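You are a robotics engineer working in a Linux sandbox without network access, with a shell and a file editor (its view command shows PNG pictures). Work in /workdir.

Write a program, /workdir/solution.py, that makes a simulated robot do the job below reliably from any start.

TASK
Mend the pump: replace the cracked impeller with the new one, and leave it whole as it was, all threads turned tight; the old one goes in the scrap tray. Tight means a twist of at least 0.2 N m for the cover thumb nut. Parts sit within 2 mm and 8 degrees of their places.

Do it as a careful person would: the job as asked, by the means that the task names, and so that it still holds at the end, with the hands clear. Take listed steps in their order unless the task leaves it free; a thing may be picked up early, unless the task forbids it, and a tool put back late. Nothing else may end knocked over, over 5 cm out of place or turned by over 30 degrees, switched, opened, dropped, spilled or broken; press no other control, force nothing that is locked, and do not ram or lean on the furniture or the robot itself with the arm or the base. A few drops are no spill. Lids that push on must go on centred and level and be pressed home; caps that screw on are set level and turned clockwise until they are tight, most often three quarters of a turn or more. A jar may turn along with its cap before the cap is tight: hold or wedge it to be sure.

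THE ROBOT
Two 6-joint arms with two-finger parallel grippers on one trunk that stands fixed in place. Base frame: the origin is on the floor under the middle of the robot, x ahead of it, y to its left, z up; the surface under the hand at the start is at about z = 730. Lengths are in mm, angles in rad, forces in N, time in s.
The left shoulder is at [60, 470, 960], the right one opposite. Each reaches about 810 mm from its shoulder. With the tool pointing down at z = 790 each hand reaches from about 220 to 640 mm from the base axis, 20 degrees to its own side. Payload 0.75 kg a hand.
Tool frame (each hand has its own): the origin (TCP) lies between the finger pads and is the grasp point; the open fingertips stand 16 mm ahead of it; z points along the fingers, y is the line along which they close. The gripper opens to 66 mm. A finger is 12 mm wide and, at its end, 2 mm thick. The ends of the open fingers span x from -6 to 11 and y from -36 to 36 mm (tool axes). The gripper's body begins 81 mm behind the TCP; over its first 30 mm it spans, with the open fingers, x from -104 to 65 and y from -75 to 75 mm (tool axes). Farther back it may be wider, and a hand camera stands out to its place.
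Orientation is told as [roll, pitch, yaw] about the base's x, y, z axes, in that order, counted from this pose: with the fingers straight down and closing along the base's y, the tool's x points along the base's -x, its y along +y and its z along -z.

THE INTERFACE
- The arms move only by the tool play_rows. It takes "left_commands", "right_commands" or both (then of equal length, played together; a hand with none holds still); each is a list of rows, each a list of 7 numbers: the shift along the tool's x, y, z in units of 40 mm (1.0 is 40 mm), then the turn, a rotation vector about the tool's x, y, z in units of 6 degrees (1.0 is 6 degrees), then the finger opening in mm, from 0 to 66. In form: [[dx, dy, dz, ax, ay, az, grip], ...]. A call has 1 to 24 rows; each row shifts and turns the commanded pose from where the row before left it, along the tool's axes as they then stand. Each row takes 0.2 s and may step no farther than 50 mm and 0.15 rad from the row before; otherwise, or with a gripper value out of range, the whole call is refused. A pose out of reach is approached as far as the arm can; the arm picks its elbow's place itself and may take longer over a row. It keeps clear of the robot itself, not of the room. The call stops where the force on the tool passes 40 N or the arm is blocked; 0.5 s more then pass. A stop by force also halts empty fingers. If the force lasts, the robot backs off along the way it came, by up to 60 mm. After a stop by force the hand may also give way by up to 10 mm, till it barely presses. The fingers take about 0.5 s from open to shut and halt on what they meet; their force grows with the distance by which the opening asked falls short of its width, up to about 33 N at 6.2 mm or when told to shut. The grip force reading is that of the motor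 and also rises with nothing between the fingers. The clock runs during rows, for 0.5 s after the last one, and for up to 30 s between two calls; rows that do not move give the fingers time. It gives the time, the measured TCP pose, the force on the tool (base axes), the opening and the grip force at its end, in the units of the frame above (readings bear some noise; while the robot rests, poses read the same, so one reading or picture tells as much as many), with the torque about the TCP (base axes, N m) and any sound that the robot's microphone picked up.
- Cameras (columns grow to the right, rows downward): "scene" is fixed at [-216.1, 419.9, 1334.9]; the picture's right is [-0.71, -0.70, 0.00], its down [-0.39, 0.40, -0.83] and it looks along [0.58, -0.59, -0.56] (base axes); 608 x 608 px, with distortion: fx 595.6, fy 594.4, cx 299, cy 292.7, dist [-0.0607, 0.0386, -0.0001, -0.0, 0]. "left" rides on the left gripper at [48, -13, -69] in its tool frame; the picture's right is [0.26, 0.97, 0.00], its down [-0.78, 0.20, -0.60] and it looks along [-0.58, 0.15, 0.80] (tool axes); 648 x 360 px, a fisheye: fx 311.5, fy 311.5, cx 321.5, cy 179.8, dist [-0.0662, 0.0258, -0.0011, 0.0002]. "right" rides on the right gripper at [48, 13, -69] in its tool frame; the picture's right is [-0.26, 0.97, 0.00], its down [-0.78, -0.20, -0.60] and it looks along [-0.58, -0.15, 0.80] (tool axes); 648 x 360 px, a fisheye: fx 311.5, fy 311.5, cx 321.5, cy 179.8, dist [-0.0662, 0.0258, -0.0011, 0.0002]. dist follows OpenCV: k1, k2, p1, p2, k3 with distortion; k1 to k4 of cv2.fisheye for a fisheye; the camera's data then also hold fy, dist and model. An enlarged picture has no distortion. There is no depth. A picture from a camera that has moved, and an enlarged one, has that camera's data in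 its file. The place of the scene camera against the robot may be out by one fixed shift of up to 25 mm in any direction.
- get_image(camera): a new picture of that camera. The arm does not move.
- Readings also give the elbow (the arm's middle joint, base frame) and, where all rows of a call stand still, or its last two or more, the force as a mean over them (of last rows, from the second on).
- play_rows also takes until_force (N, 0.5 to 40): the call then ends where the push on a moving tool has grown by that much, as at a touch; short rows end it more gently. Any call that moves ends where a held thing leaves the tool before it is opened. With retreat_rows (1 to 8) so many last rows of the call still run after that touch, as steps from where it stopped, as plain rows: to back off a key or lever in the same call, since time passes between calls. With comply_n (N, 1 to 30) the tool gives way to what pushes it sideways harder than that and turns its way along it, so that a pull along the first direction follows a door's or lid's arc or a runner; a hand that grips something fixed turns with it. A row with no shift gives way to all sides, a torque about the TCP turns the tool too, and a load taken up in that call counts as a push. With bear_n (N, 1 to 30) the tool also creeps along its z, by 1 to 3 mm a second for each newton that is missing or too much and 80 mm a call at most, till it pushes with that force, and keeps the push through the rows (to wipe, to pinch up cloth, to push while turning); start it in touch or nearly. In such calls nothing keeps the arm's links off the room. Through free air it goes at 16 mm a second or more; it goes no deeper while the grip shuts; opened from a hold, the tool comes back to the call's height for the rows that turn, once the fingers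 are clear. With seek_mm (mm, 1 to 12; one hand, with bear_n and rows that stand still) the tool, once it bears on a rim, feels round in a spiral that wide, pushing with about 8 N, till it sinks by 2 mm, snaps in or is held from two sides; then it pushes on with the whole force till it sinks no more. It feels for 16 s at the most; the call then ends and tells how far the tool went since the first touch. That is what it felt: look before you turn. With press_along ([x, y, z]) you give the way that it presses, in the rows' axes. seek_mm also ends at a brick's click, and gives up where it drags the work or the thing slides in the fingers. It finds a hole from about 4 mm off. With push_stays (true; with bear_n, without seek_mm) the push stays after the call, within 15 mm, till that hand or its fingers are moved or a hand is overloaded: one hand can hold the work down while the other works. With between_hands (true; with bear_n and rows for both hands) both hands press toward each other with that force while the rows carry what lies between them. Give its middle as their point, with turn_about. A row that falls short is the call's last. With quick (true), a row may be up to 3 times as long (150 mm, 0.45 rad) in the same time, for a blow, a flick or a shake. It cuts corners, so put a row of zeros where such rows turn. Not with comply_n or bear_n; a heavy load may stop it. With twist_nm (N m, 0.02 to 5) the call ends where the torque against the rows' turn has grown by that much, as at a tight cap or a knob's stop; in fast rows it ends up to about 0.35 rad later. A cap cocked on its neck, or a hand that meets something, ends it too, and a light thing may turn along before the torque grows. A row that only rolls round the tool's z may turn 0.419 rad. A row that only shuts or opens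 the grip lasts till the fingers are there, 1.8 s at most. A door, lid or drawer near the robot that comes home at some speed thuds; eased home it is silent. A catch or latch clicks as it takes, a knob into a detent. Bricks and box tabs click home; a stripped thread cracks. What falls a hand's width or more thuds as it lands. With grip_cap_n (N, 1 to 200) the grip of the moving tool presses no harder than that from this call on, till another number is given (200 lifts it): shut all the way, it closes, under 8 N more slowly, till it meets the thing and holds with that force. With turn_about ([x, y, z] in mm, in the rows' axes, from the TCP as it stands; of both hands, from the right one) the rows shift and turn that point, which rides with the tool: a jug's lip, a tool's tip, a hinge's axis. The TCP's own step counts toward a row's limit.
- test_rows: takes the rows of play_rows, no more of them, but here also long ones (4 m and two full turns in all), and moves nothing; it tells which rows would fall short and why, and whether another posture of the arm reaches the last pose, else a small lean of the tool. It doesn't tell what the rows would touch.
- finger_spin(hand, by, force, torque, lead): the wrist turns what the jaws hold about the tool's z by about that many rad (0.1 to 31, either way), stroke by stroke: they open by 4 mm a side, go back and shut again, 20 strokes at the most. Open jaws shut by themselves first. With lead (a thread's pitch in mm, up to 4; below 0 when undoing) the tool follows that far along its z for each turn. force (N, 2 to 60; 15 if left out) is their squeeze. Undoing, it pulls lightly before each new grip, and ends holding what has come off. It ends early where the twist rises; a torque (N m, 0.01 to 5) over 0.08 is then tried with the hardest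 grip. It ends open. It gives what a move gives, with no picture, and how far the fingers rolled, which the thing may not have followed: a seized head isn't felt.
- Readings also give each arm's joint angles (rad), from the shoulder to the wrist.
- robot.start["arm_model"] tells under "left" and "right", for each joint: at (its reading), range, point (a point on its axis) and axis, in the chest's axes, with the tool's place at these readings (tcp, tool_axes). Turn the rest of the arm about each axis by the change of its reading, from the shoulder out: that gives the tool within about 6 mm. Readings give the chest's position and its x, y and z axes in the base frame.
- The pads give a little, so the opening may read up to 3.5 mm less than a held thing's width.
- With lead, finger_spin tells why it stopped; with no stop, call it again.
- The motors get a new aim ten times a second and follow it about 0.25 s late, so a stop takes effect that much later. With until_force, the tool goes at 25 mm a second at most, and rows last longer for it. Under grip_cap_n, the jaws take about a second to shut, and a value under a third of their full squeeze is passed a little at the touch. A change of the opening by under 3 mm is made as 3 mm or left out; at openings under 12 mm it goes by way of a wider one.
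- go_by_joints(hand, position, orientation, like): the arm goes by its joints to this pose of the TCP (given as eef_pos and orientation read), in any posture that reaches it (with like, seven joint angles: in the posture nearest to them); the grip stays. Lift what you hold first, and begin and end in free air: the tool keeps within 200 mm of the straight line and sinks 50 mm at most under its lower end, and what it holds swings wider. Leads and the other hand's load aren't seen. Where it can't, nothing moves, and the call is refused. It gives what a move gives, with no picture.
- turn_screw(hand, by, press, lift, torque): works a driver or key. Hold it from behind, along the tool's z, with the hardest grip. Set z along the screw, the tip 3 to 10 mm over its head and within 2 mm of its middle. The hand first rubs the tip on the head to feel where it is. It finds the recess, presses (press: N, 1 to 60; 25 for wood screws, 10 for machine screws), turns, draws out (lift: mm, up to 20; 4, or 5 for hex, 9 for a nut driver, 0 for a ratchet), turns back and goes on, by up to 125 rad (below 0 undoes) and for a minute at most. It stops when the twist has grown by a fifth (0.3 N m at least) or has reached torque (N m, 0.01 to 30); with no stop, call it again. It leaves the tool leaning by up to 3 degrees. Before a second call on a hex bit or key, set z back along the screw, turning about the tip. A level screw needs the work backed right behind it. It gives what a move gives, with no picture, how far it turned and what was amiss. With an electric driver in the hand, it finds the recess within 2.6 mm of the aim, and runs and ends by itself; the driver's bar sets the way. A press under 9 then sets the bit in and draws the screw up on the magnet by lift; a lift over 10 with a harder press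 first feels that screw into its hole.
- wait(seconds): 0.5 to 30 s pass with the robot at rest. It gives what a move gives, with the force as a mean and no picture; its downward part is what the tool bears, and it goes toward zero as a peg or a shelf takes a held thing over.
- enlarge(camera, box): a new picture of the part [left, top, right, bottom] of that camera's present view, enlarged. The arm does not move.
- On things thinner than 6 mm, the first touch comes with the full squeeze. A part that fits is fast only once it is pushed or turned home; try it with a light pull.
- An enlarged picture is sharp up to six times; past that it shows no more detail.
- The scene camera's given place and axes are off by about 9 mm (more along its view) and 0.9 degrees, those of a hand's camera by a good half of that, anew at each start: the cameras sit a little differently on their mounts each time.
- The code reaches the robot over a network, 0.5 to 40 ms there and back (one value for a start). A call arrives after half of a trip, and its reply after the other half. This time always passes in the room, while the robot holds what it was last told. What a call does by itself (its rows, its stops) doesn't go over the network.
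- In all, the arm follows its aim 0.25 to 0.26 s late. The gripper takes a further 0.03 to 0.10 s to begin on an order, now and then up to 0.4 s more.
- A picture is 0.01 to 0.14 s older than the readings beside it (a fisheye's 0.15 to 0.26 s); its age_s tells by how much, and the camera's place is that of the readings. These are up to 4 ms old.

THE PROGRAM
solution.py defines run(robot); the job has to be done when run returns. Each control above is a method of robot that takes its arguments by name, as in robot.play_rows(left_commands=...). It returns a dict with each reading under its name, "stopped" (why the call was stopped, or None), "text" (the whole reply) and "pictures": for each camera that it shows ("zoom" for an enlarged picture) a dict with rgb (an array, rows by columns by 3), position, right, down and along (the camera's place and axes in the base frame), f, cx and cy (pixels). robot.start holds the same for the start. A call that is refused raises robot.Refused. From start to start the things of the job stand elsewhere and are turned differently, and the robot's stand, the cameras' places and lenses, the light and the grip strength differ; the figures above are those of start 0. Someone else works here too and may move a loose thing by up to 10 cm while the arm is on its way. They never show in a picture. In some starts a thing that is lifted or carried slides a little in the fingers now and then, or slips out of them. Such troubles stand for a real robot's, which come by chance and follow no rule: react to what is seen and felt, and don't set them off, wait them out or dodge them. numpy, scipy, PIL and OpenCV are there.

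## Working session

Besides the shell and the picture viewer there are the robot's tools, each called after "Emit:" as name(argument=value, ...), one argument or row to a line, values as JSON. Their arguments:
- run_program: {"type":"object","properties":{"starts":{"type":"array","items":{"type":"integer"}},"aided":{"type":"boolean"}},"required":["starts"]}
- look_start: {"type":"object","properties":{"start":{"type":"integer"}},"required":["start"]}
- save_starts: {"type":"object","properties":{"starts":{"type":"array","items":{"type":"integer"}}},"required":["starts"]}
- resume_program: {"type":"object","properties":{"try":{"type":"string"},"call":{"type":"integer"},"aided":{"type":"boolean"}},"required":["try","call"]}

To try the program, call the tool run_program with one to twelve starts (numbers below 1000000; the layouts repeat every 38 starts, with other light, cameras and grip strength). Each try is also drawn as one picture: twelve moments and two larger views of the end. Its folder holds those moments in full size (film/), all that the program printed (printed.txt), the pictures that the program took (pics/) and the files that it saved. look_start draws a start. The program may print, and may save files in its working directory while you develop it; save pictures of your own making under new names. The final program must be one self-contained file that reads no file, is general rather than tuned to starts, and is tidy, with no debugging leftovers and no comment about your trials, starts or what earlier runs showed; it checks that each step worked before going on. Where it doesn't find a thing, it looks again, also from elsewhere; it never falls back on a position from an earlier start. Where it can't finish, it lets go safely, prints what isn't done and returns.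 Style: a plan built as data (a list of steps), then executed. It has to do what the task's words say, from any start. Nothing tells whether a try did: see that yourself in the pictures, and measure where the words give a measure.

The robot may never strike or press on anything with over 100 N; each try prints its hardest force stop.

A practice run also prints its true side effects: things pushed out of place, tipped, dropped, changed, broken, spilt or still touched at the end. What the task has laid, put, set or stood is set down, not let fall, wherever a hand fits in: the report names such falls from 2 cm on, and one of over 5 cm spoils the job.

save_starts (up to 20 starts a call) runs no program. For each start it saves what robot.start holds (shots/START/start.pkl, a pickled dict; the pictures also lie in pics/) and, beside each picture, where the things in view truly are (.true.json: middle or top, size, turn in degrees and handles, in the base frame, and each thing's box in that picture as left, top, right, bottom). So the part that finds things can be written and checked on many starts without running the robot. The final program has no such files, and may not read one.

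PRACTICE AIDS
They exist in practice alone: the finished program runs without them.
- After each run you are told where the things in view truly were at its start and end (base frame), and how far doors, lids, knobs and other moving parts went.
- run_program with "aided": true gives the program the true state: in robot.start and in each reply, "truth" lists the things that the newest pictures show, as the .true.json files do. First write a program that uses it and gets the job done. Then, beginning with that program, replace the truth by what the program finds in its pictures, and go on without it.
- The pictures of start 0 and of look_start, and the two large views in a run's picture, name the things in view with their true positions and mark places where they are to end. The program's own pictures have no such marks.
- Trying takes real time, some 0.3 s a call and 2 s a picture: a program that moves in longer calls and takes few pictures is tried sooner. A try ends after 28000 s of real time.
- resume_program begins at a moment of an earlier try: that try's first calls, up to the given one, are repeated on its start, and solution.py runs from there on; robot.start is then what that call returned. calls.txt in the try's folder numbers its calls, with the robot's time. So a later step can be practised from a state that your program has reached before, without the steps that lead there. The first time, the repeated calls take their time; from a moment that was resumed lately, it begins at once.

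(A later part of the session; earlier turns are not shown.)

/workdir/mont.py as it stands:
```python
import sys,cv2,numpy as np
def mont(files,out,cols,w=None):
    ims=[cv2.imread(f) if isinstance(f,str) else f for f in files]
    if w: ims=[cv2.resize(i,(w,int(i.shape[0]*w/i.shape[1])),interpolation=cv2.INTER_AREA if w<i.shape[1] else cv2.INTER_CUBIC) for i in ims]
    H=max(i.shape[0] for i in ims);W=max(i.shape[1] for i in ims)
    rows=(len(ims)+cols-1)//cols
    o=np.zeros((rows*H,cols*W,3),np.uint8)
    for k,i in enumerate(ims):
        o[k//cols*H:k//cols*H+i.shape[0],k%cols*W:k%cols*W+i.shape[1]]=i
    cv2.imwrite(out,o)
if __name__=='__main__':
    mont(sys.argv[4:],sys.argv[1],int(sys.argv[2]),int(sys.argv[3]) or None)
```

Emit:
run_program(
  starts=[19,13],
  aided=true,
)

```text
start 19: the program ran to its end; ended at 9 s after 15 calls; force stops 0; side effects: none; picture: runs/008_start19/film.png
truly, at the start (base frame, mm): new impeller middle [300.0, -174.0, 752.0], turned -72.0 degrees; pump cover middle [350.0, 45.0, 821.0], turned -90.0 degrees; cover thumb nut middle [350.0, 99.0, 822.0], turned -90.0 degrees; cover thumb nut middle [350.0, -9.0, 822.0], turned -90.0 degrees; pump scrap top [359.0, 189.0, 734.0], turned 111.0 degrees; scrap tray middle [359.0, 189.0, 741.0], turned 111.0 degrees; leaflet middle [621.0, -43.0, 856.0], turned -92.0 degrees; black lead boot middle [425.0, -381.0, 754.0], turned 0.0 degrees; black coil lead middle [540.0, -381.0, 752.0]; red lead boot middle [425.0, -443.0, 754.0], turned 0.0 degrees
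truly, at the end (base frame, mm): new impeller middle [300.0, -174.0, 752.0], turned -72.0 degrees; pump cover middle [350.0, 45.0, 821.0], turned -90.0 degrees; cover thumb nut middle [350.0, 99.0, 822.0], turned -90.0 degrees; cover thumb nut middle [350.0, -9.0, 822.0], turned -90.0 degrees; pump scrap top [359.0, 189.0, 734.0], turned 111.0 degrees; red lead boot middle [425.0, -443.0, 754.0], turned 0.0 degrees; black lead boot middle [425.0, -381.0, 754.0], turned 0.0 degrees; red lead boot middle [425.0, -505.0, 754.0], turned 0.0 degrees; black coil lead middle [540.0, -381.0, 752.0]; red spark plug lead middle [558.0, -443.0, 750.0]; scrap tray middle [359.0, 189.0, 741.0], turned 111.0 degrees
40 40.0 40.0 0.0
26 25.9 25.9 0.0
18 18.0 18.0 0.1
0 0.0 0.0 26.1

start 13: the program ran to its end; ended at 10 s after 15 calls; force stops 0; side effects: none; picture: runs/008_start13/film.png
truly, at the start (base frame, mm): new impeller middle [387.0, -110.0, 752.0], turned 43.0 degrees; pump cover middle [350.0, 45.0, 821.0], turned -90.0 degrees; cover thumb nut middle [350.0, 99.0, 822.0], turned -90.0 degrees; cover thumb nut middle [350.0, -9.0, 822.0], turned -90.0 degrees; pump scrap top [340.0, 195.0, 734.0], turned -90.0 degrees; scrap tray middle [340.0, 195.0, 741.0], turned -90.0 degrees; leaflet middle [647.0, 28.0, 856.0], turned -92.0 degrees
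truly, at the end (base frame, mm): new impeller middle [387.0, -110.0, 752.0], turned 43.0 degrees; pump cover middle [350.0, 45.0, 821.0], turned -90.0 degrees; cover thumb nut middle [350.0, 99.0, 822.0], turned -90.0 degrees; cover thumb nut middle [350.0, -9.0, 822.0], turned -90.0 degrees; pump scrap top [340.0, 195.0, 734.0], turned -90.0 degrees; red lead boot middle [425.0, -443.0, 754.0], turned 0.0 degrees; black lead boot middle [425.0, -381.0, 754.0], turned 0.0 degrees; red lead boot middle [425.0, -505.0, 754.0], turned 0.0 degrees; black coil lead middle [540.0, -381.0, 752.0]; scrap tray middle [340.0, 195.0, 741.0], turned -90.0 degrees
40 40.2 40.2 0.1
26 26.1 26.1 0.1
18 17.9 17.9 0.0
0 0.0 0.0 25.6
```

```bash
cd /workdir; cat > vis0.py <<'E'
from lib0 import *
import glob
class Cam:
    def __init__(s,d,rgb=None):
        s.t=np.array(d['position'],float); s.R=Rot.from_matrix(np.array([d['right'],d['down'],d['along']]).T).as_matrix()
        s.f=np.array([d['f'],d.get('fy',d['f'])]); s.c=np.array([d['cx'],d['cy']]); s.k=d.get('dist'); s.model=d.get('model'); s.rgb=rgb
    def proj(s,P):
        X=(np.asarray(P,float)-s.t)@s.R; x=X[...,:2]/X[...,2:]; r=np.linalg.norm(x,axis=-1,keepdims=True)+1e-12
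        if s.model=='fisheye':
            th=np.arctan(r); t2=th*th; x=x/r*th*(1+t2*(s.k[0]+t2*(s.k[1]+t2*(s.k[2]+t2*s.k[3]))))
        elif s.model=='radial': x=x*(1+s.k[0]*r**2+s.k[1]*r**4)
        return x*s.f+s.c
def load(f): return Cam(json.load(open(f[:-4]+'.json')),cv2.imread(f)[...,::-1].copy())
def rect(c,o,ex,ey,half,sc):
    g=(np.arange(int(2*half*sc))/sc-half)
    P=np.array(o,float)+g[None,:,None]*np.array(ex)+g[:,None,None]*np.array(ey)
    uv=c.proj(P).astype(np.float32); im=cv2.remap(c.rgb[...,::-1],uv[...,0],uv[...,1],cv2.INTER_CUBIC)
    for k in range(-int(half//10)*10,int(half)+1,10):
        p=int((k+half)*sc)
        for j in range(-int(half//10)*10,int(half)+1,10): cv2.circle(im,(p,int((j+half)*sc)),2 if (j or k) else 4,(255,0,255),-1)
    return im
E
python3 - <<'E'
from vis0 import *
from mont import mont
a=sorted(glob.glob('runs/008_start19/pics/*zoom.png')); b=sorted(glob.glob('runs/008_start13/pics/*zoom.png'))
ims=[rect(load(a[1]),[350,45,815],[0,-1,0],[-1,0,0],75,4),rect(load(a[0]),[350,45,738],[0,-1,0],[-1,0,0],75,4),rect(load(a[2]),[300,-174,758],[0,-1,0],[-1,0,0],37.5,8),
rect(load(b[0]),[350,45,780],[1,0,0],[0,0,-1],75,4),cv2.imread(b[1]),rect(load(b[2]),[387,-110,750],[1,0,0],[0,0,-1],37.5,8)]
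mont(ims,'v/m.png',3)
mont(sorted(glob.glob('runs/008_start19/pics/*left.png'))[1:],'v/m2.png',2)
E
```

```text
(no output)
```

View /workdir/v/m.png

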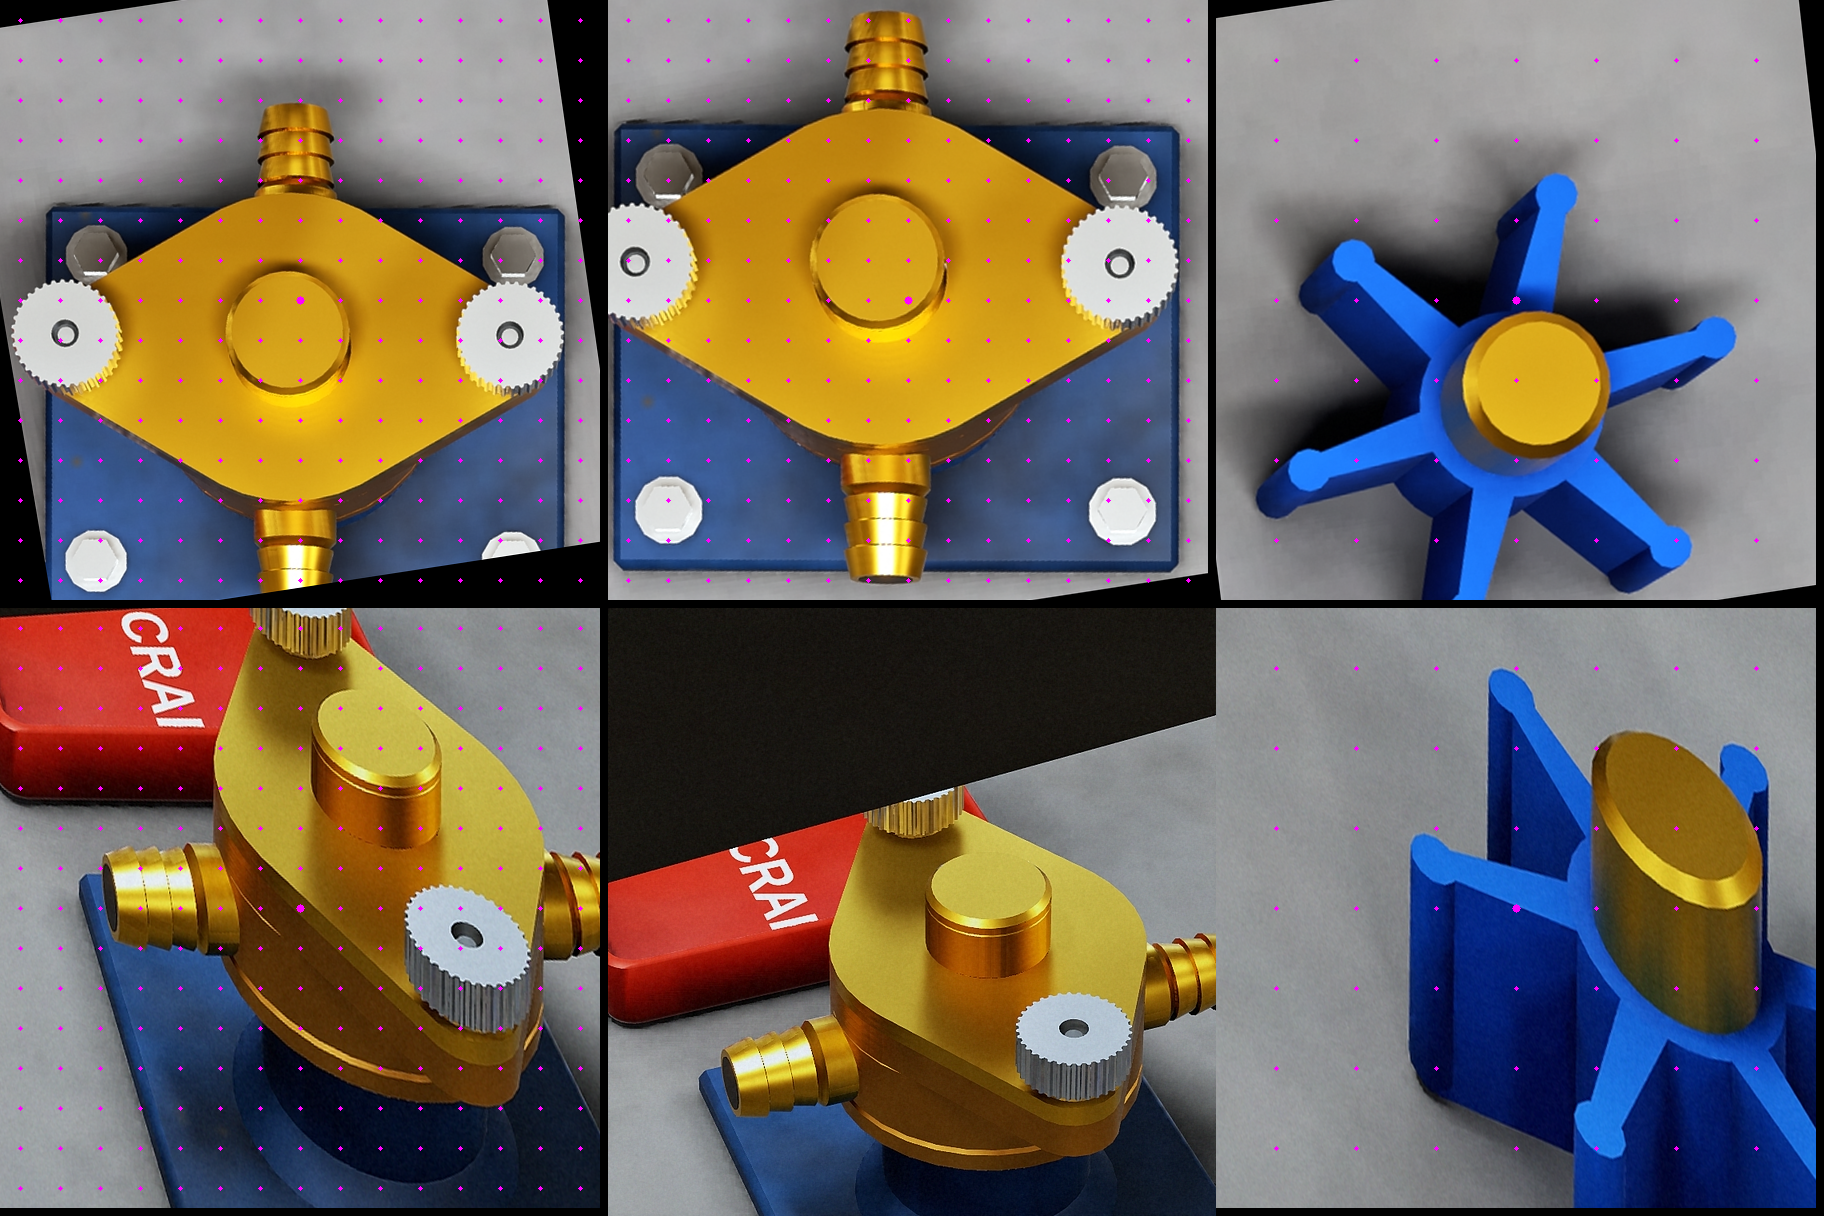

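View /workdir/v/m2.png

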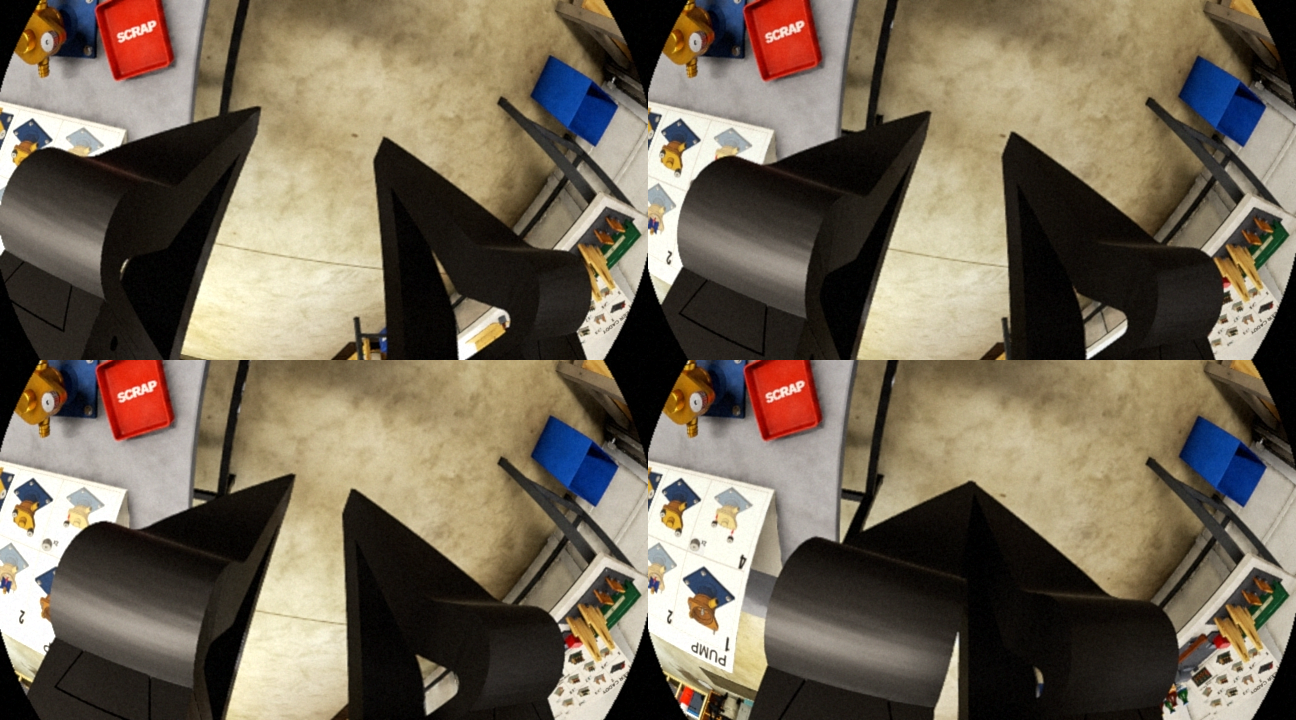

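```bash
cd /workdir; mkdir -p src; cat > src/a_geom.py <<'E'
import cv2
import numpy as np
from scipy.ndimage import gaussian_filter1d
from scipy.spatial import ConvexHull
from scipy.spatial.transform import Rotation

# ---------------------------------------------------------------- poses

UP = np.array([0.0, 0.0, 1.0])
FINGERS_DOWN = np.diag([-1.0, 1.0, -1.0])


def turn(vector):
    return Rotation.from_rotvec(vector).as_matrix()


def turn_of(matrix):
    return Rotation.from_matrix(matrix[:3, :3]).as_rotvec()


def frame(place=(0, 0, 0), axes=None):
    pose = np.eye(4)
    pose[:3, 3] = place
    if axes is not None:
        pose[:3, :3] = axes
    return pose


def upright(place, yaw=0.0):
    return frame(place, turn(UP * yaw))


def nudge(six):
    """The pose that shifts by six[:3] and turns by six[3:]."""
    return frame(six[:3], turn(six[3:]))


def six_of(pose):
    return np.r_[pose[:3, 3], turn_of(pose)]


def inv(pose):
    return frame(-pose[:3, :3].T @ pose[:3, 3], pose[:3, :3].T)


def carry(pose, points):
    return np.asarray(points, float) @ pose[:3, :3].T + pose[:3, 3]


def raised(pose, height):
    return frame(UP * height) @ pose


def unit(v):
    return v / (np.linalg.norm(v, axis=-1, keepdims=True) + 1e-12)


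def yaw_of(pose):
    return np.arctan2(pose[1, 0] - pose[0, 1], pose[0, 0] + pose[1, 1])


def tilt_of(pose):
    return np.arccos(np.clip(pose[2, 2], -1, 1))


def wrap(angle, period=2 * np.pi):
    return (angle + period / 2) % period - period / 2


def spread(mm, degrees):
    """Standard deviations of a pose, from one or three lengths and angles."""
    return np.r_[np.broadcast_to(mm, 3), np.radians(np.broadcast_to(degrees, 3))]


E
cat > src/b_shapes.py <<'E'
# ---------------------------------------------------------------- shapes

GREY, BRASS, BLUE, RED, DARK, STEEL = range(6)


def circle(radius, at=(0, 0), sides=32):
    angles = (np.arange(sides) + 0.5) * 2 * np.pi / sides
    return np.c_[np.cos(angles), np.sin(angles)] * radius + at


def hull(*outlines):
    points = np.vstack(outlines)
    return points[ConvexHull(points).vertices]


def oblong(half_x, half_y, radius):
    return hull(*[circle(radius, (sx * (half_x - radius), sy * (half_y - radius)), 12)
                  for sx in (-1, 1) for sy in (-1, 1)])


class Solid:
    """A convex solid between two outlines, with points sampled along its edges."""

    def __init__(self, colour, outline, low, high, top=None, pose=np.eye(4), sure=1.0, step=1.5):
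        count = len(outline)
        a = carry(pose, np.c_[outline, np.full(count, low)])
        b = carry(pose, np.c_[outline if top is None else top, np.full(count, high)])
        a2, b2 = np.roll(a, -1, 0), np.roll(b, -1, 0)
        sides = unit(np.cross(a2 - a, b - a))
        lid = np.tile(pose[:3, 2], (count, 1))
        self.colour = colour
        self.normals = np.vstack([sides, lid[0], -lid[0]])
        self.offsets = np.sum(self.normals * np.vstack([a, b[0], a[0]]), 1)
        self.corners = np.vstack([a, b])
        edges = zip(np.vstack([a, b, a]), np.vstack([a2, b2, b]), np.vstack([sides] * 3),
                    np.vstack([-lid, lid, np.roll(sides, 1, 0)]))
        samples = []
        for start, end, face1, face2 in edges:
            length = np.linalg.norm(end - start)
            n = max(1, round(length / step))
            for k in range(n):
                samples.append(np.r_[start + (end - start) * (k + 0.5) / n, (end - start) / length,
                                     face1, face2, sure * length / n / step])
        self.samples = np.array(samples)

    def cast(self, origin, rays):
        """The distance along each ray to this solid (infinite where it misses)."""
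        slope = rays @ self.normals.T
        slope[np.abs(slope) < 1e-9] = 1e-9
        reach = (self.offsets - self.normals @ origin) / slope
        enter = np.where(slope < 0, reach, -np.inf).max(1)
        leave = np.where(slope > 0, reach, np.inf).min(1)
        return np.where((enter < leave) & (enter > 0), enter, np.inf)


def cast(bodies, rays):
    """Distance to, and colour of, what rays from a camera meet among (solids, pose) pairs."""
    distance, colour = np.full(len(rays), np.inf), np.full(len(rays), GREY)
    for solids, pose in bodies:
        origin, local = inv(pose)[:3, 3], rays @ pose[:3, :3]
        for solid in solids:
            hit = solid.cast(origin, local)
            colour[hit < distance] = solid.colour
            distance = np.minimum(distance, hit)
    return distance, colour


E
cat > src/c_pics.py <<'E'
# ---------------------------------------------------------------- pictures


def ramp(x, low, high):
    return np.clip((x - low) / (high - low), 0, 1)


class Picture:
    """A white-balanced picture, its lens, and how much each pixel shows of each colour."""

    def __init__(self, data):
        self.pose = frame(data["position"], Rotation.from_matrix(
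            np.c_[data["right"], data["down"], data["along"]]).as_matrix())
        self.focal = np.array([data["f"], data.get("fy", data["f"])])
        self.centre = np.array([data["cx"], data["cy"]])
        self.size = np.array(data["rgb"].shape[1::-1])
        self.slants = np.linspace(0, 1.35, 1400)
        k = data.get("dist", np.zeros(4))
        if data.get("model") == "fisheye":
            self.radii = self.slants * np.polyval([k[3], k[2], k[1], k[0], 1], self.slants ** 2)
        else:
            self.radii = np.tan(self.slants) * np.polyval([k[1], k[0], 1], np.tan(self.slants) ** 2)
        self.rgb = self.balance(data["rgb"].astype(np.float32))
        r, g, b = np.moveaxis(cv2.GaussianBlur(self.rgb, (0, 0), 0.7), 2, 0)
        top = np.maximum(np.maximum(r, g), b)
        red = ramp((r - g) / (top + 0.1), 0.42, 0.58) * ramp((g - b) / (top + 0.1), 0.25, 0.12)
        brass = ramp((np.minimum(r, g) - b) / (top + 0.1), 0.12, 0.3) * (1 - red)
        blue = ramp((b - r) / (top + 0.1), 0.12, 0.3)
        plain = np.clip(1 - red - brass - blue, 0, 1)
        dark = plain * ramp(top, 0.42, 0.22)
        self.colours = np.dstack([plain - dark, brass, blue, red, dark, plain - dark])

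    @staticmethod
    def balance(rgb):
        """Scale the channels so that the commonest near-grey, the bench, becomes 1."""
        pixels = cv2.blur(rgb, (5, 5))[::4, ::4].reshape(-1, 3) + 1
        top = pixels.max(1)
        pixels = pixels[(top > 70) & (top < 250) & (pixels.min(1) > 0.68 * top)]
        if len(pixels) < 50:
            return rgb / 180
        tints = np.log(pixels[:, [0, 2]] / pixels[:, [1]])
        votes, red, blue = np.histogram2d(*tints.T, 40, [[-0.4, 0.4]] * 2)
        i, j = np.unravel_index(cv2.GaussianBlur(votes, (0, 0), 1.5).argmax(), votes.shape)
        near = np.linalg.norm(tints - [red[i] + 0.01, blue[j] + 0.01], axis=1) < 0.08
        return rgb / np.median(pixels[near], 0).astype(np.float32)

    def project(self, points):
        """Pixels of points given in the camera's frame."""
        aside = np.linalg.norm(points[..., :2], axis=-1, keepdims=True) + 1e-9
        radius = np.interp(np.arctan2(aside, points[..., 2:]), self.slants, self.radii)
        return points[..., :2] / aside * radius * self.focal + self.centre

    def rays(self, pixels):
        flat = (np.asarray(pixels, float) - self.centre) / self.focal
        radius = np.linalg.norm(flat, axis=-1, keepdims=True) + 1e-9
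        slant = np.interp(radius, self.radii, self.slants)
        return np.concatenate([flat / radius * np.sin(slant), np.cos(slant)], -1)

    def shows(self, pixels, margin=3):
        inside = np.all((pixels >= margin) & (pixels <= self.size - 1 - margin), -1)
        return inside & (np.linalg.norm((pixels - self.centre) / self.focal, axis=-1) < 1.02)

    @staticmethod
    def read(image, pixels):
        """Values of an image at a rows-by-columns grid of pixels."""
        pixels = pixels.astype(np.float32)
        return cv2.remap(image, pixels[..., 0], pixels[..., 1], cv2.INTER_LINEAR, None, cv2.BORDER_REPLICATE)


class Outline:
    """The edges of a body that a picture should show, with the colours on their two sides."""

    def __init__(self, picture, solids, pose, others=()):
        samples = np.vstack([solid.samples for solid in solids])
        points = carry(pose, samples[:, :3])
        sight = unit(points) @ pose[:3, :3]
        front1, front2 = (np.sum(samples[:, k:k + 3] * sight, 1) < 0 for k in (6, 9))
        crease = np.sum(samples[:, 6:9] * samples[:, 9:12], 1) < 0.8
        keep = ((front1 != front2) | (front1 & crease)) & (samples[:, 12] > 0)
        keep &= picture.shows(picture.project(points), -40)
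        samples, points = samples[keep], points[keep]
        pixels = picture.project(points)
        along = picture.project(points + 0.1 * samples[:, 3:6] @ pose[:3, :3].T) - pixels
        normals = unit(along) @ [[0, 1], [-1, 0]]
        bodies = [(solids, pose), *others]
        open_view = cast(bodies, unit(points))[0] > np.linalg.norm(points, axis=1) - 0.4
        inner, outer = (cast(bodies, picture.rays(pixels + side * normals))[1] for side in (-1.5, 1.5))
        keep = open_view & (inner != outer)
        self.points, self.pixels, self.normals = samples[keep, :3], pixels[keep], normals[keep]
        self.inner, self.outer = inner[keep], outer[keep]
        self.weights = np.minimum(np.linalg.norm(along[keep], axis=1) * 5, 1) * samples[keep, 12]

    def evidence(self, picture, pixels, reach):
        """How well each place across each edge looks like that edge."""
        offsets = np.arange(-reach - 4, reach + 4.1, 0.5)
        lines = pixels[:, None] + offsets[:, None] * self.normals[:, None]
        aside = self.normals[:, None] @ [[0, 1], [-1, 0]]
        profile = sum(picture.read(picture.rgb, lines + k * aside) for k in (-1, 0, 1)) / 3
        slope = np.linalg.norm(gaussian_filter1d(profile, 1.6, 1, order=1), axis=2)
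        colours, rows = picture.read(picture.colours, lines), np.arange(len(pixels))
        contrast = colours[rows, :, self.inner] - colours[rows, :, self.outer]
        contrast = gaussian_filter1d(contrast, 1.5, 1)
        match = np.clip((contrast[:, :-8] - contrast[:, 8:])[:, 4:-4] / 1.2, 0, 1)
        match[(self.inner % STEEL == GREY) & (self.outer % STEEL == GREY)] = 0.5
        return offsets[8:-8], slope[:, 8:-8], match * picture.shows(lines[:, 8:-8])

    def find(self, picture, pixels, reach):
        """The offset across each edge at which the picture shows it, and how clearly."""
        offsets, slope, match = self.evidence(picture, pixels, reach)
        left, mid, right = slope[:, :-2], slope[:, 1:-1], slope[:, 2:]
        clear = np.sqrt(np.minimum(mid / 0.08, 1)) * match[:, 1:-1] * ((mid >= left) & (mid > right))
        best = (clear * mid ** 0.3 * np.exp(-0.7 * (offsets[1:-1] / reach) ** 2)).argmax(1)
        left, mid, right, clear = (a[np.arange(len(best)), best] for a in (left, mid, right, clear))
        return offsets[1:-1][best] + 0.25 * np.clip((right - left) / (2 * mid - left - right + 1e-9), -1, 1), clear


class Fit:
    """The pose of a body in a camera's frame that best lays its edges on the picture's."""

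    def __init__(self, picture, solids, guess, doubt, others=(), about=np.eye(4), reaches=(8, 5, 3, 2)):
        """doubt: how far the guess may be out, along the axes of the frame about (body's frame)."""
        self.pose, self.support, self.seen = guess, 0.0, 0.0
        prior = self.information = np.diag(1 / doubt ** 2)
        six = np.zeros(6)

        def moved(change):
            return guess @ about @ nudge(change) @ inv(about)

        for reach in reaches:
            edges = self.edges = Outline(picture, solids, self.pose, others)
            if len(edges.points) < 5:
                break
            offsets, clear = edges.find(picture, edges.pixels, reach)
            targets = np.sum(edges.pixels * edges.normals, 1) + offsets

            def across(change):
                return np.sum(picture.project(carry(moved(change), edges.points)) * edges.normals, 1)

            now = across(six)
            slopes = np.stack([(across(six + step) - now) / step.sum() for step in np.diag(spread(0.01, 0.01))], 1)
            change = np.zeros(6)
            for scale in np.geomspace(reach, max(reach / 5, 0.6), 8):
                misses = targets - now - slopes @ change
                weights = edges.weights * clear / (1 + (misses / scale) ** 2) ** 2 / max(scale, 1.5) ** 2
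                self.information = prior + slopes.T @ (weights[:, None] * slopes)
                change = np.linalg.solve(self.information, slopes.T @ (weights * (targets - now)) - prior @ six)
            six = six + change
            self.pose = moved(six)
            self.misses, self.clear = misses, clear
            self.seen = np.sum(edges.weights * picture.shows(edges.pixels))
            self.support = np.sum(edges.weights * (clear > 0.25) * (np.abs(misses) < 1.2)) / max(self.seen, 1)


E
cat > src/d_models.py <<'E'
# ---------------------------------------------------------------- the parts

BENCH = 730.0
STUD_Y = 54.0
FLANGE_Z = 80.0
LOZENGE = hull(circle(38, sides=64), circle(11, (0, STUD_Y)), circle(11, (0, -STUD_Y)))


def make_pump(P={}):
    g = lambda k, v: P.get(k, v)
    solids = [Solid(BLUE, oblong(g('px', 55), g('py', 70), g('pr', 2.5)), 0, g('pz', 7)),
              Solid(BLUE, circle(24), 7, 40, sure=0),
              Solid(BRASS, circle(g('br', 38), sides=48), g('bz', 42), 72, sure=0.5),
              Solid(BRASS, LOZENGE, g('fz', 72), FLANGE_Z)]
    for sx in (-1, 1):
        port = frame((0, 0, g('oz', 62)), turn([0, sx * np.pi / 2, 0]))
        solids.append(Solid(BRASS, circle(g('or', 9), sides=16), 30, g('ol', 66), pose=port, sure=0.3))
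        solids += [Solid(STEEL, circle(g('wr', 8), (sx * g('wx', 41), sy * g('wy', 56)), 20), 7, g('wz', 9)) for sy in (-1, 1)]
    return solids


def make_cover(P={}):
    return [Solid(BRASS, LOZENGE, 0, P.get('ct', 5)), Solid(BRASS, circle(15), 5, 20.5)]


def make_nut(P={}):
    return [Solid(STEEL, circle(P.get('nr', 12.6)), 0, 14), Solid(DARK, circle(P.get('hr', 3.2), sides=16), 13.9, 14.01, step=0.7)]


E
cat > dv.py <<'E'
import glob,json,pickle,sys,copy,time
from mont import mont
for f in sorted(glob.glob('src/[a-d]_*.py')): exec(compile(open(f).read(),f,'exec'))
np.set_printoptions(precision=2,suppress=True,linewidth=200)
def loadpic(f):
    d=json.load(open(f[:-4]+'.json')); d['rgb']=cv2.imread(f)[...,::-1].copy(); p=Picture(d); p.raw=d['rgb']; return p
def shifted(solids,pose):
    out=[]
    for s in solids:
        s=copy.copy(s); R=pose[:3,:3]
        s.normals=s.normals@R.T; s.offsets=s.offsets+s.normals@pose[:3,3]; s.corners=carry(pose,s.corners)
        m=s.samples; s.samples=np.c_[carry(pose,m[:,:3]),m[:,3:6]@R.T,m[:,6:9]@R.T,m[:,9:12]@R.T,m[:,12]]
        out.append(s)
    return out
def draw(p,fits,sc=2,box=None):
    im=cv2.resize(p.raw[...,::-1],None,fx=sc,fy=sc,interpolation=cv2.INTER_CUBIC)
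    for f in fits:
        if not hasattr(f,'misses'): continue
        px=p.project(carry(f.pose,f.edges.points))
        for q,m,c in zip(px,f.misses,f.clear):
            cv2.circle(im,tuple(np.round(((q+.5)*sc-.5)*16).astype(int)),16,(0,255,0) if c>.25 and abs(m)<1.2 else (255,0,255),-1,cv2.LINE_AA,4)
    if box: im=im[box[1]*sc:box[3]*sc,box[0]*sc:box[2]*sc]
    return im
def classim(p):
    pal=np.array([[160,160,160],[0,200,255],[255,80,0],[0,0,255],[0,0,0],[0,0,0]],np.float32)
    return (p.colours@pal).clip(0,255).astype(np.uint8)
def coarse(p,solids,pose,others=(),rad=60):
    e=Outline(p,solids,pose,others)
    g=np.arange(-rad,rad+1,2.); sh=np.stack(np.meshgrid(g,g),-1).reshape(-1,2)
    sc=0; rows=np.arange(len(e.pixels)); col=cv2.GaussianBlur(p.colours,(0,0),2)
    for side in(-1,1):
        px=e.pixels[:,None]+side*4*e.normals[:,None]+sh
        c=p.read(col,px); sc=sc-side*(c[rows,:,e.inner]-c[rows,:,e.outer])*p.shows(px)
    sc=e.weights@np.clip(sc,0,2)
    b=sh[sc.argmax()]; m=e.pixels[p.shows(e.pixels)].mean(0)
    r0,r1=p.rays(m),p.rays(m+b)
    return frame(axes=turn(np.cross(r0,r1)))@pose,b
E
cat > t1.py <<'E'
from dv import *
def closed(P={}):
    return make_pump(P)+shifted(make_cover(P),frame((0,0,80)))+sum([shifted(make_nut(P),frame((0,s*54,85))) for s in(-1,1)],[])
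if __name__=='__main__':
  M=closed(); ims=[]; out=[]
  for s,c in((2,(400,-5)),(0,(350,45)),(11,(400,45))):
    L=pickle.load(open(f'runs/007_start{s}/log.pkl','rb'))
    for e in L:
        if e['name']=='play_rows': r=e['r']
        if e['name']!='get_image': continue
        h=e['kw']['camera']; f=f"runs/007_start{s}/pics/{e['n']:03d}_{h}.png"
        t=time.time(); p=loadpic(f); W=frame((*c,730)); g=inv(p.pose)@W
        g2,b=coarse(p,M,g)
        F=Fit(p,M,g2,spread(10,4),about=inv(g2),reaches=(14,10,8,5,3,2))
        cam=W@inv(F.pose); d=np.r_[cam[:3,3]-p.pose[:3,3],np.degrees(turn_of(cam@inv(p.pose)))]
        print(s,h,e['n'],b,d,round(F.support,2),int(F.seen),round(time.time()-t,2))
        out.append((s,h,f,r,cam,F.pose,F.support))
        if e['n'] in(7,13,69,): ims.append(draw(p,[F],2,(150,0,470,270)))
  pickle.dump(out,open('fit1.pkl','wb'))
  mont(ims,'v/m.png',3)
E
python3 t1.py
```

```text
2 left 3 [-18.  -2.] [ 3.96 -2.6  -0.35  2.35 -0.95  3.3 ] 0.73 515 1.16Traceback (most recent call last):
  File "/workdir/t1.py", line 12, in <module>
    t=time.time(); p=loadpic(f); W=frame((*c,730)); g=inv(p.pose)@W
                     ~~~~~~~^^^
  File "/workdir/dv.py", line 6, in loadpic
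    d=json.load(open(f[:-4]+'.json')); d['rgb']=cv2.imread(f)[...,::-1].copy(); p=Picture(d); p.raw=d['rgb']; return p
                ~~~~^^^^^^^^^^^^^^^^
FileNotFoundError: [Errno 2] No such file or directory: 'runs/007_start2/pics/005_left.json'
```

View /workdir/v/m.png

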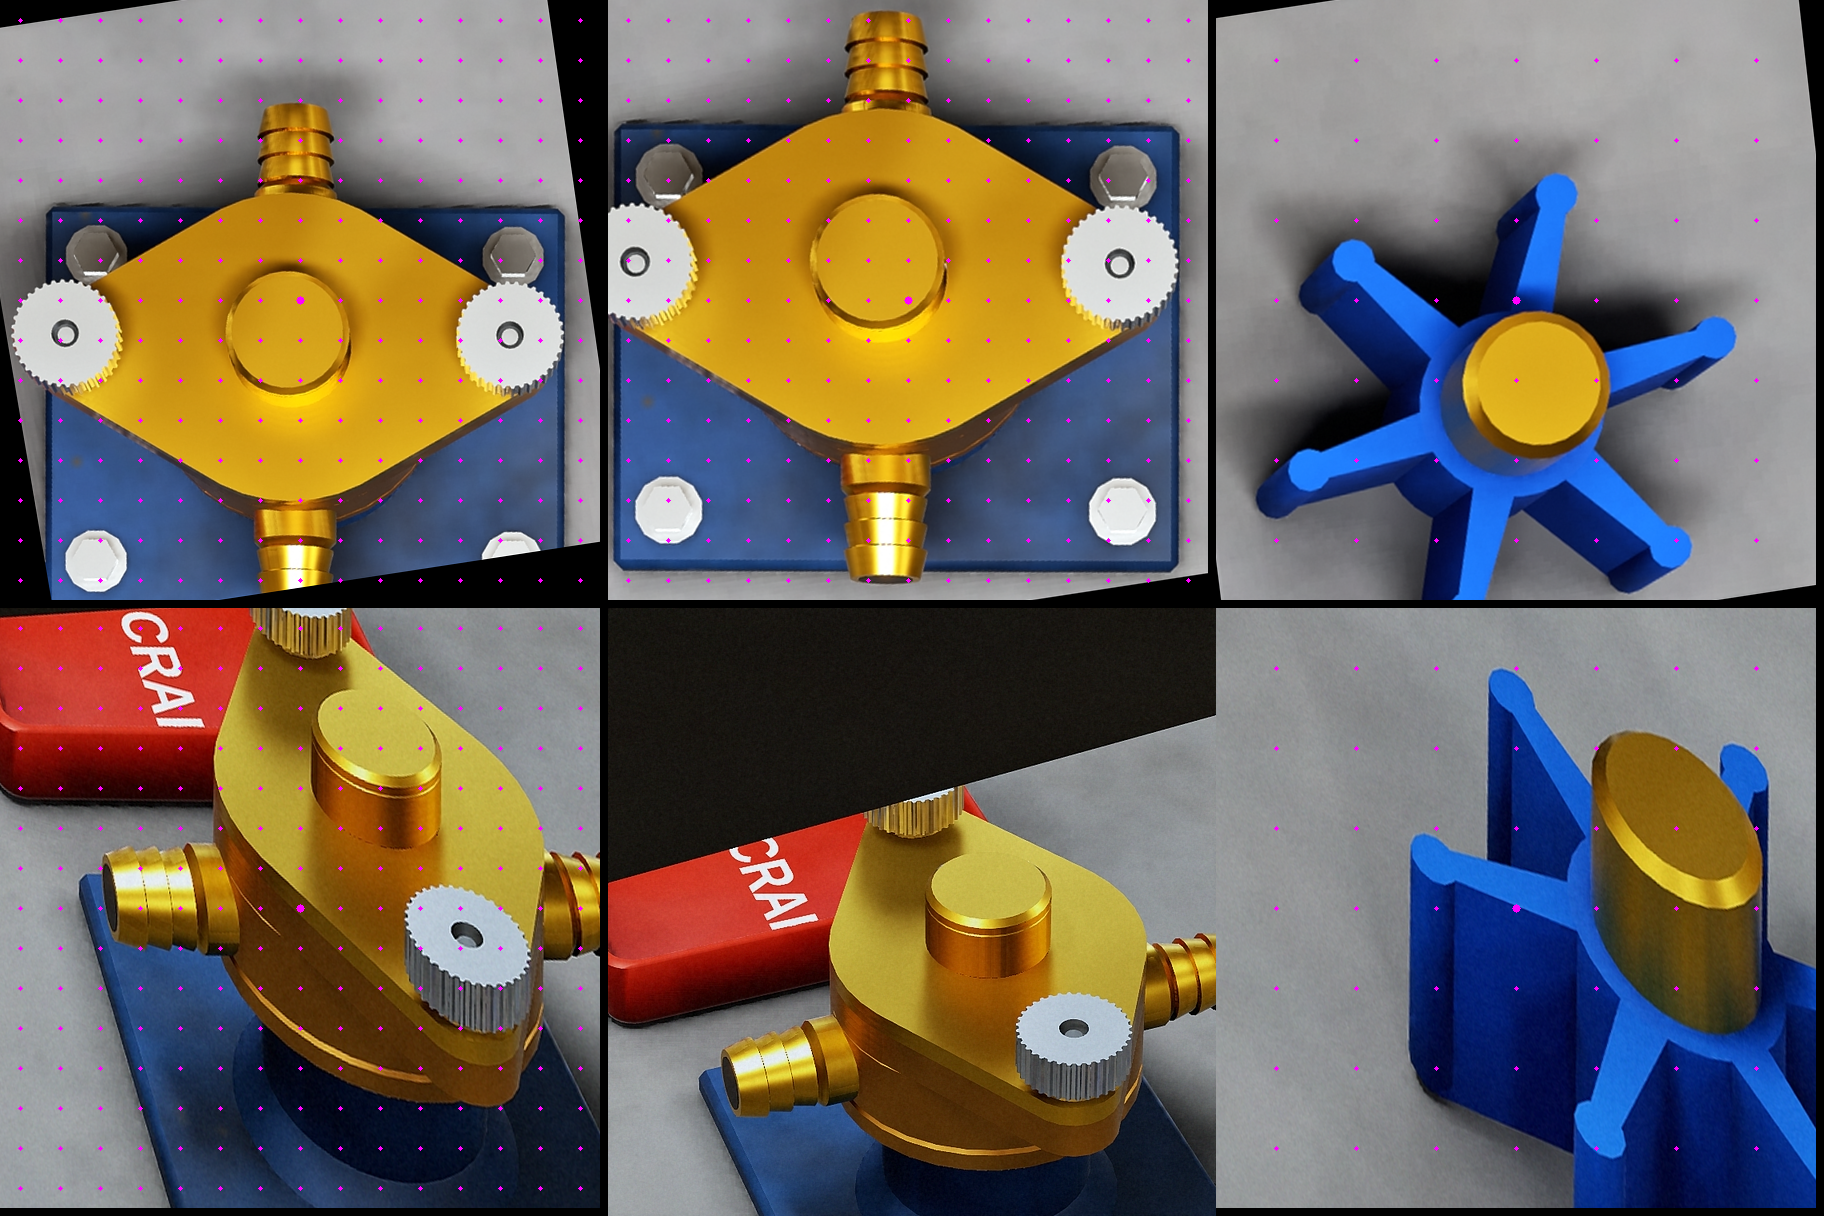

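```bash
cd /workdir; ls runs/007_start2/pics | grep png | tr '\n' ' '; sed -i 's|h=e\[.kw.\]\[.camera.\]; f=.*|h=e["kw"]["camera"]; f=fs.pop(0)|; s|^    for e in L:|    fs=sorted(glob.glob(f"runs/007_start{s}/pics/*.png"))[3:]\n    for e in L:|' t1.py; python3 t1.py
```

```text
000_left.png 000_right.png 000_scene.png 003_left.png 006_left.png 008_left.png 010_left.png 013_left.png 015_left.png 017_left.png 019_left.png 022_left.png 024_left.png 026_left.png 061_right.png 063_right.png 065_right.png 068_right.png 070_right.png 072_right.png 075_right.png 077_right.png 079_right.png 082_right.png 084_right.png 2 left 3 [-18.  -2.] [ 3.96 -2.6  -0.35  2.35 -0.95  3.3 ] 0.73 515 1.01
2 left 5 [-18.  -2.] [ 4.21 -2.71 -0.08  2.41 -0.9   3.2 ] 0.68 513 0.82
2 left 7 [-20. -12.] [ 6.37 -0.09 -1.81  2.74 -0.74  2.85] 0.68 524 0.87
2 left 9 [-12.   6.] [ 0.84 -2.76  0.05  1.95 -0.86  3.23] 0.78 545 0.73
2 left 11 [-18.   0.] [ 4.26 -2.5  -0.91  2.11 -0.18  2.91] 0.7 507 0.82
2 left 13 [-16.   0.] [ 3.66 -1.69 -0.64  1.67 -0.1   3.03] 0.73 273 0.54
2 left 15 [-20.  -2.] [ 4.31 -1.82  0.1   2.28 -1.06  2.85] 0.68 461 0.89
2 left 17 [-16.   2.] [ 1.78 -3.67  0.97  2.34 -0.8   3.21] 0.68 520 0.77
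2 left 19 [-22.  -6.] [ 8.25 -0.85 -0.28  2.49 -0.48  2.99] 0.68 442 0.78
2 left 21 [-18.  -2.] [ 4.33 -3.03 -0.32  2.45 -0.89  3.07] 0.65 578 0.8
2 left 23 [-18.  -2.] [ 4.28 -2.97 -0.77  2.41 -0.98  3.11] 0.65 549 0.75
2 right 53 [ 8. -8.] [ 3.43  4.91 -4.13 -2.04 -2.45  2.25] 0.69 475 0.82
2 right 55 [  8. -10.] [ 3.69  5.04 -4.12 -2.05 -2.4   2.41] 0.7 500 0.82
2 right 57 [ 8. -4.] [ 1.39  6.61 -3.1  -1.6  -2.35  2.47] 0.82 555 0.85
2 right 59 [  6. -10.] [ 4.89  1.77 -5.22 -2.27 -1.96  2.85] 0.64 541 0.76
2 right 61 [  2. -14.] [ 4.13  5.55 -3.56 -2.12 -2.47  2.63] 0.72 469 0.76
2 right 63 [12. -4.] [ 4.1   5.33 -3.36 -2.   -2.57  2.5 ] 0.83 291 0.56
2 right 65 [ 4. -6.] [ 4.31  4.07 -3.67 -1.89 -2.25  2.75] 0.72 443 0.89
2 right 67 [  4. -10.] [ 6.88  3.2  -3.63 -2.04 -1.71  2.57] 0.73 450 0.68
2 right 69 [ 8. -2.] [ 2.2   6.83 -2.55 -2.28 -2.36  2.49] 0.71 532 0.92
2 right 71 [  6. -12.] [ 4.37  4.88 -4.15 -2.04 -2.28  2.71] 0.72 582 0.77
2 right 73 [  8. -10.] [ 4.16  4.9  -4.32 -2.03 -2.28  2.55] 0.72 560 0.77
0 left 3 [  8. -18.] [-1.68 -8.82 -4.73 -2.49 -1.17  3.68] 0.71 437 0.82
0 left 5 [  8. -20.] [-1.09 -9.58 -4.02 -2.55 -1.08  3.6 ] 0.73 467 0.81
0 left 7 [ 12. -16.] [ 2.11 -6.35 -3.72 -2.15 -1.29  3.6 ] 0.69 514 0.95
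0 left 9 [  4. -16.] [-6.14 -9.4  -4.93 -2.56 -0.75  3.73] 0.73 466 0.76
0 left 11 [ 10. -20.] [ -1.05 -10.2   -2.8   -2.88  -0.59   3.53] 0.67 434 0.87
0 left 13 [ 14. -20.] [-1.53 -9.86 -2.34 -3.24 -0.44  3.38] 0.77 236 0.51
0 left 15 [  4. -16.] [-1.39 -8.38 -4.75 -2.54 -1.2   3.61] 0.69 473 0.8
0 left 17 [  4. -20.] [-3.93 -9.67 -4.92 -2.24 -1.2   3.75] 0.73 493 0.85
0 left 19 [12. -8.] [ 2.71 -7.94 -2.33 -2.52 -0.21  3.66] 0.71 445 0.63
0 left 21 [ 12. -16.] [-1.85 -9.58 -4.86 -2.39 -1.07  3.55] 0.71 575 0.82
0 left 23 [ 10. -16.] [-1.43 -9.07 -5.15 -2.38 -1.23  3.57] 0.72 564 0.9
0 right 53 [-12. -20.] [-3.92  6.52  5.75  2.5  -1.92  1.16] 0.74 454 0.81
0 right 55 [-14. -20.] [-3.65  7.01  5.45  2.46 -1.85  1.13] 0.72 485 0.88
0 right 57 [ -6. -30.] [-5.34  8.71  5.66  2.36 -1.32  1.29] 0.73 430 0.81
0 right 59 [-20. -12.] [-2.43  5.67  6.    2.02 -2.09  1.  ] 0.61 496 0.7
0 right 61 [-16. -22.] [-3.65  6.68  6.76  2.27 -2.02  1.27] 0.72 459 0.83
0 right 63 [-18. -26.] [-2.72  5.74  6.76  2.36 -1.8   1.65] 0.73 222 0.49
0 right 65 [-14. -22.] [-3.47  7.72  5.74  2.43 -1.97  1.38] 0.77 445 0.76
0 right 67 [-18. -16.] [-1.32  6.19  6.75  2.41 -1.32  1.3 ] 0.67 432 0.76
0 right 69 [ -8. -24.] [-3.62  8.53  5.52  2.11 -1.74  1.29] 0.67 494 0.71
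0 right 71 [-16. -22.] [-2.73  7.1   5.66  2.41 -1.8   1.29] 0.71 560 0.81
0 right 73 [-16. -22.] [-3.37  7.6   5.25  2.4  -1.81  1.19] 0.73 537 0.91
11 left 3 [  8. -22.] [  4.13 -13.27  -7.61  -1.32  -2.09  -0.25] 0.71 428 0.79
11 left 5 [  6. -22.] [  5.08 -13.37  -7.56  -1.31  -1.91  -0.42] 0.69 457 0.74
11 left 7 [ 16. -16.] [ 9.06 -5.84 -7.57 -1.09 -1.8  -0.37] 0.58 500 0.85
11 left 9 [  2. -22.] [ -2.89 -16.04  -7.9   -1.59  -1.79  -0.28] 0.67 436 0.73
11 left 11 [  6. -22.] [  5.66 -13.57  -5.37  -1.46  -2.04  -0.66] 0.65 442 0.81
11 left 13 [  8. -26.] [  5.03 -14.1   -4.38  -1.38  -2.17  -0.3 ] 0.71 216 0.5
11 left 15 [  8. -20.] [  6.14 -12.16  -7.67  -1.42  -1.62  -0.42] 0.72 521 0.9
11 left 17 [  6. -24.] [  0.23 -14.99  -7.84  -1.13  -2.23  -0.11] 0.7 517 0.84
11 left 19 [ 14. -18.] [ 9.61 -9.7  -6.61 -1.38 -1.03 -0.45] 0.68 453 0.68
11 left 21 [ 10. -26.] [  5.15 -13.25  -8.18  -1.28  -1.8   -0.51] 0.68 550 0.74
11 left 23 [ 10. -26.] [  5.12 -13.03  -8.85  -1.28  -1.86  -0.52] 0.7 557 0.9
11 right 53 [ 2. -8.] [ 4.74 -0.15 -8.68  0.11 -1.59  2.82] 0.77 503 0.85
11 right 55 [ 2. -6.] [ 4.68 -0.17 -8.89 -0.   -1.48  3.1 ] 0.76 594 0.77
11 right 57 [ 4. -4.] [ 3.9   3.11 -8.42 -0.11 -1.22  3.08] 0.82 578 0.88
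11 right 59 [ 0. -6.] [ 3.05 -2.42 -9.34 -0.16 -1.72  3.1 ] 0.67 592 0.72
11 right 61 [  0. -10.] [ 5.53  0.91 -8.51 -0.25 -1.86  3.36] 0.78 500 0.82
11 right 63 [10.  0.] [ 5.77  1.51 -8.31 -0.2  -2.02  3.28] 0.75 273 0.47
11 right 65 [ 0. -2.] [ 4.7  -0.97 -8.75 -0.06 -1.42  3.36] 0.77 459 0.8
11 right 67 [-2. -4.] [ 5.89 -1.74 -8.18  0.03 -1.02  3.21] 0.72 455 0.77
11 right 69 [4. 2.] [ 4.59  1.43 -8.1  -0.32 -1.35  3.07] 0.76 518 0.73
11 right 71 [ 2. -8.] [ 4.71  0.15 -9.01 -0.06 -1.44  3.23] 0.77 634 0.77
11 right 73 [ 2. -6.] [ 4.58  0.06 -9.06 -0.02 -1.48  3.1 ] 0.79 579 0.92
```

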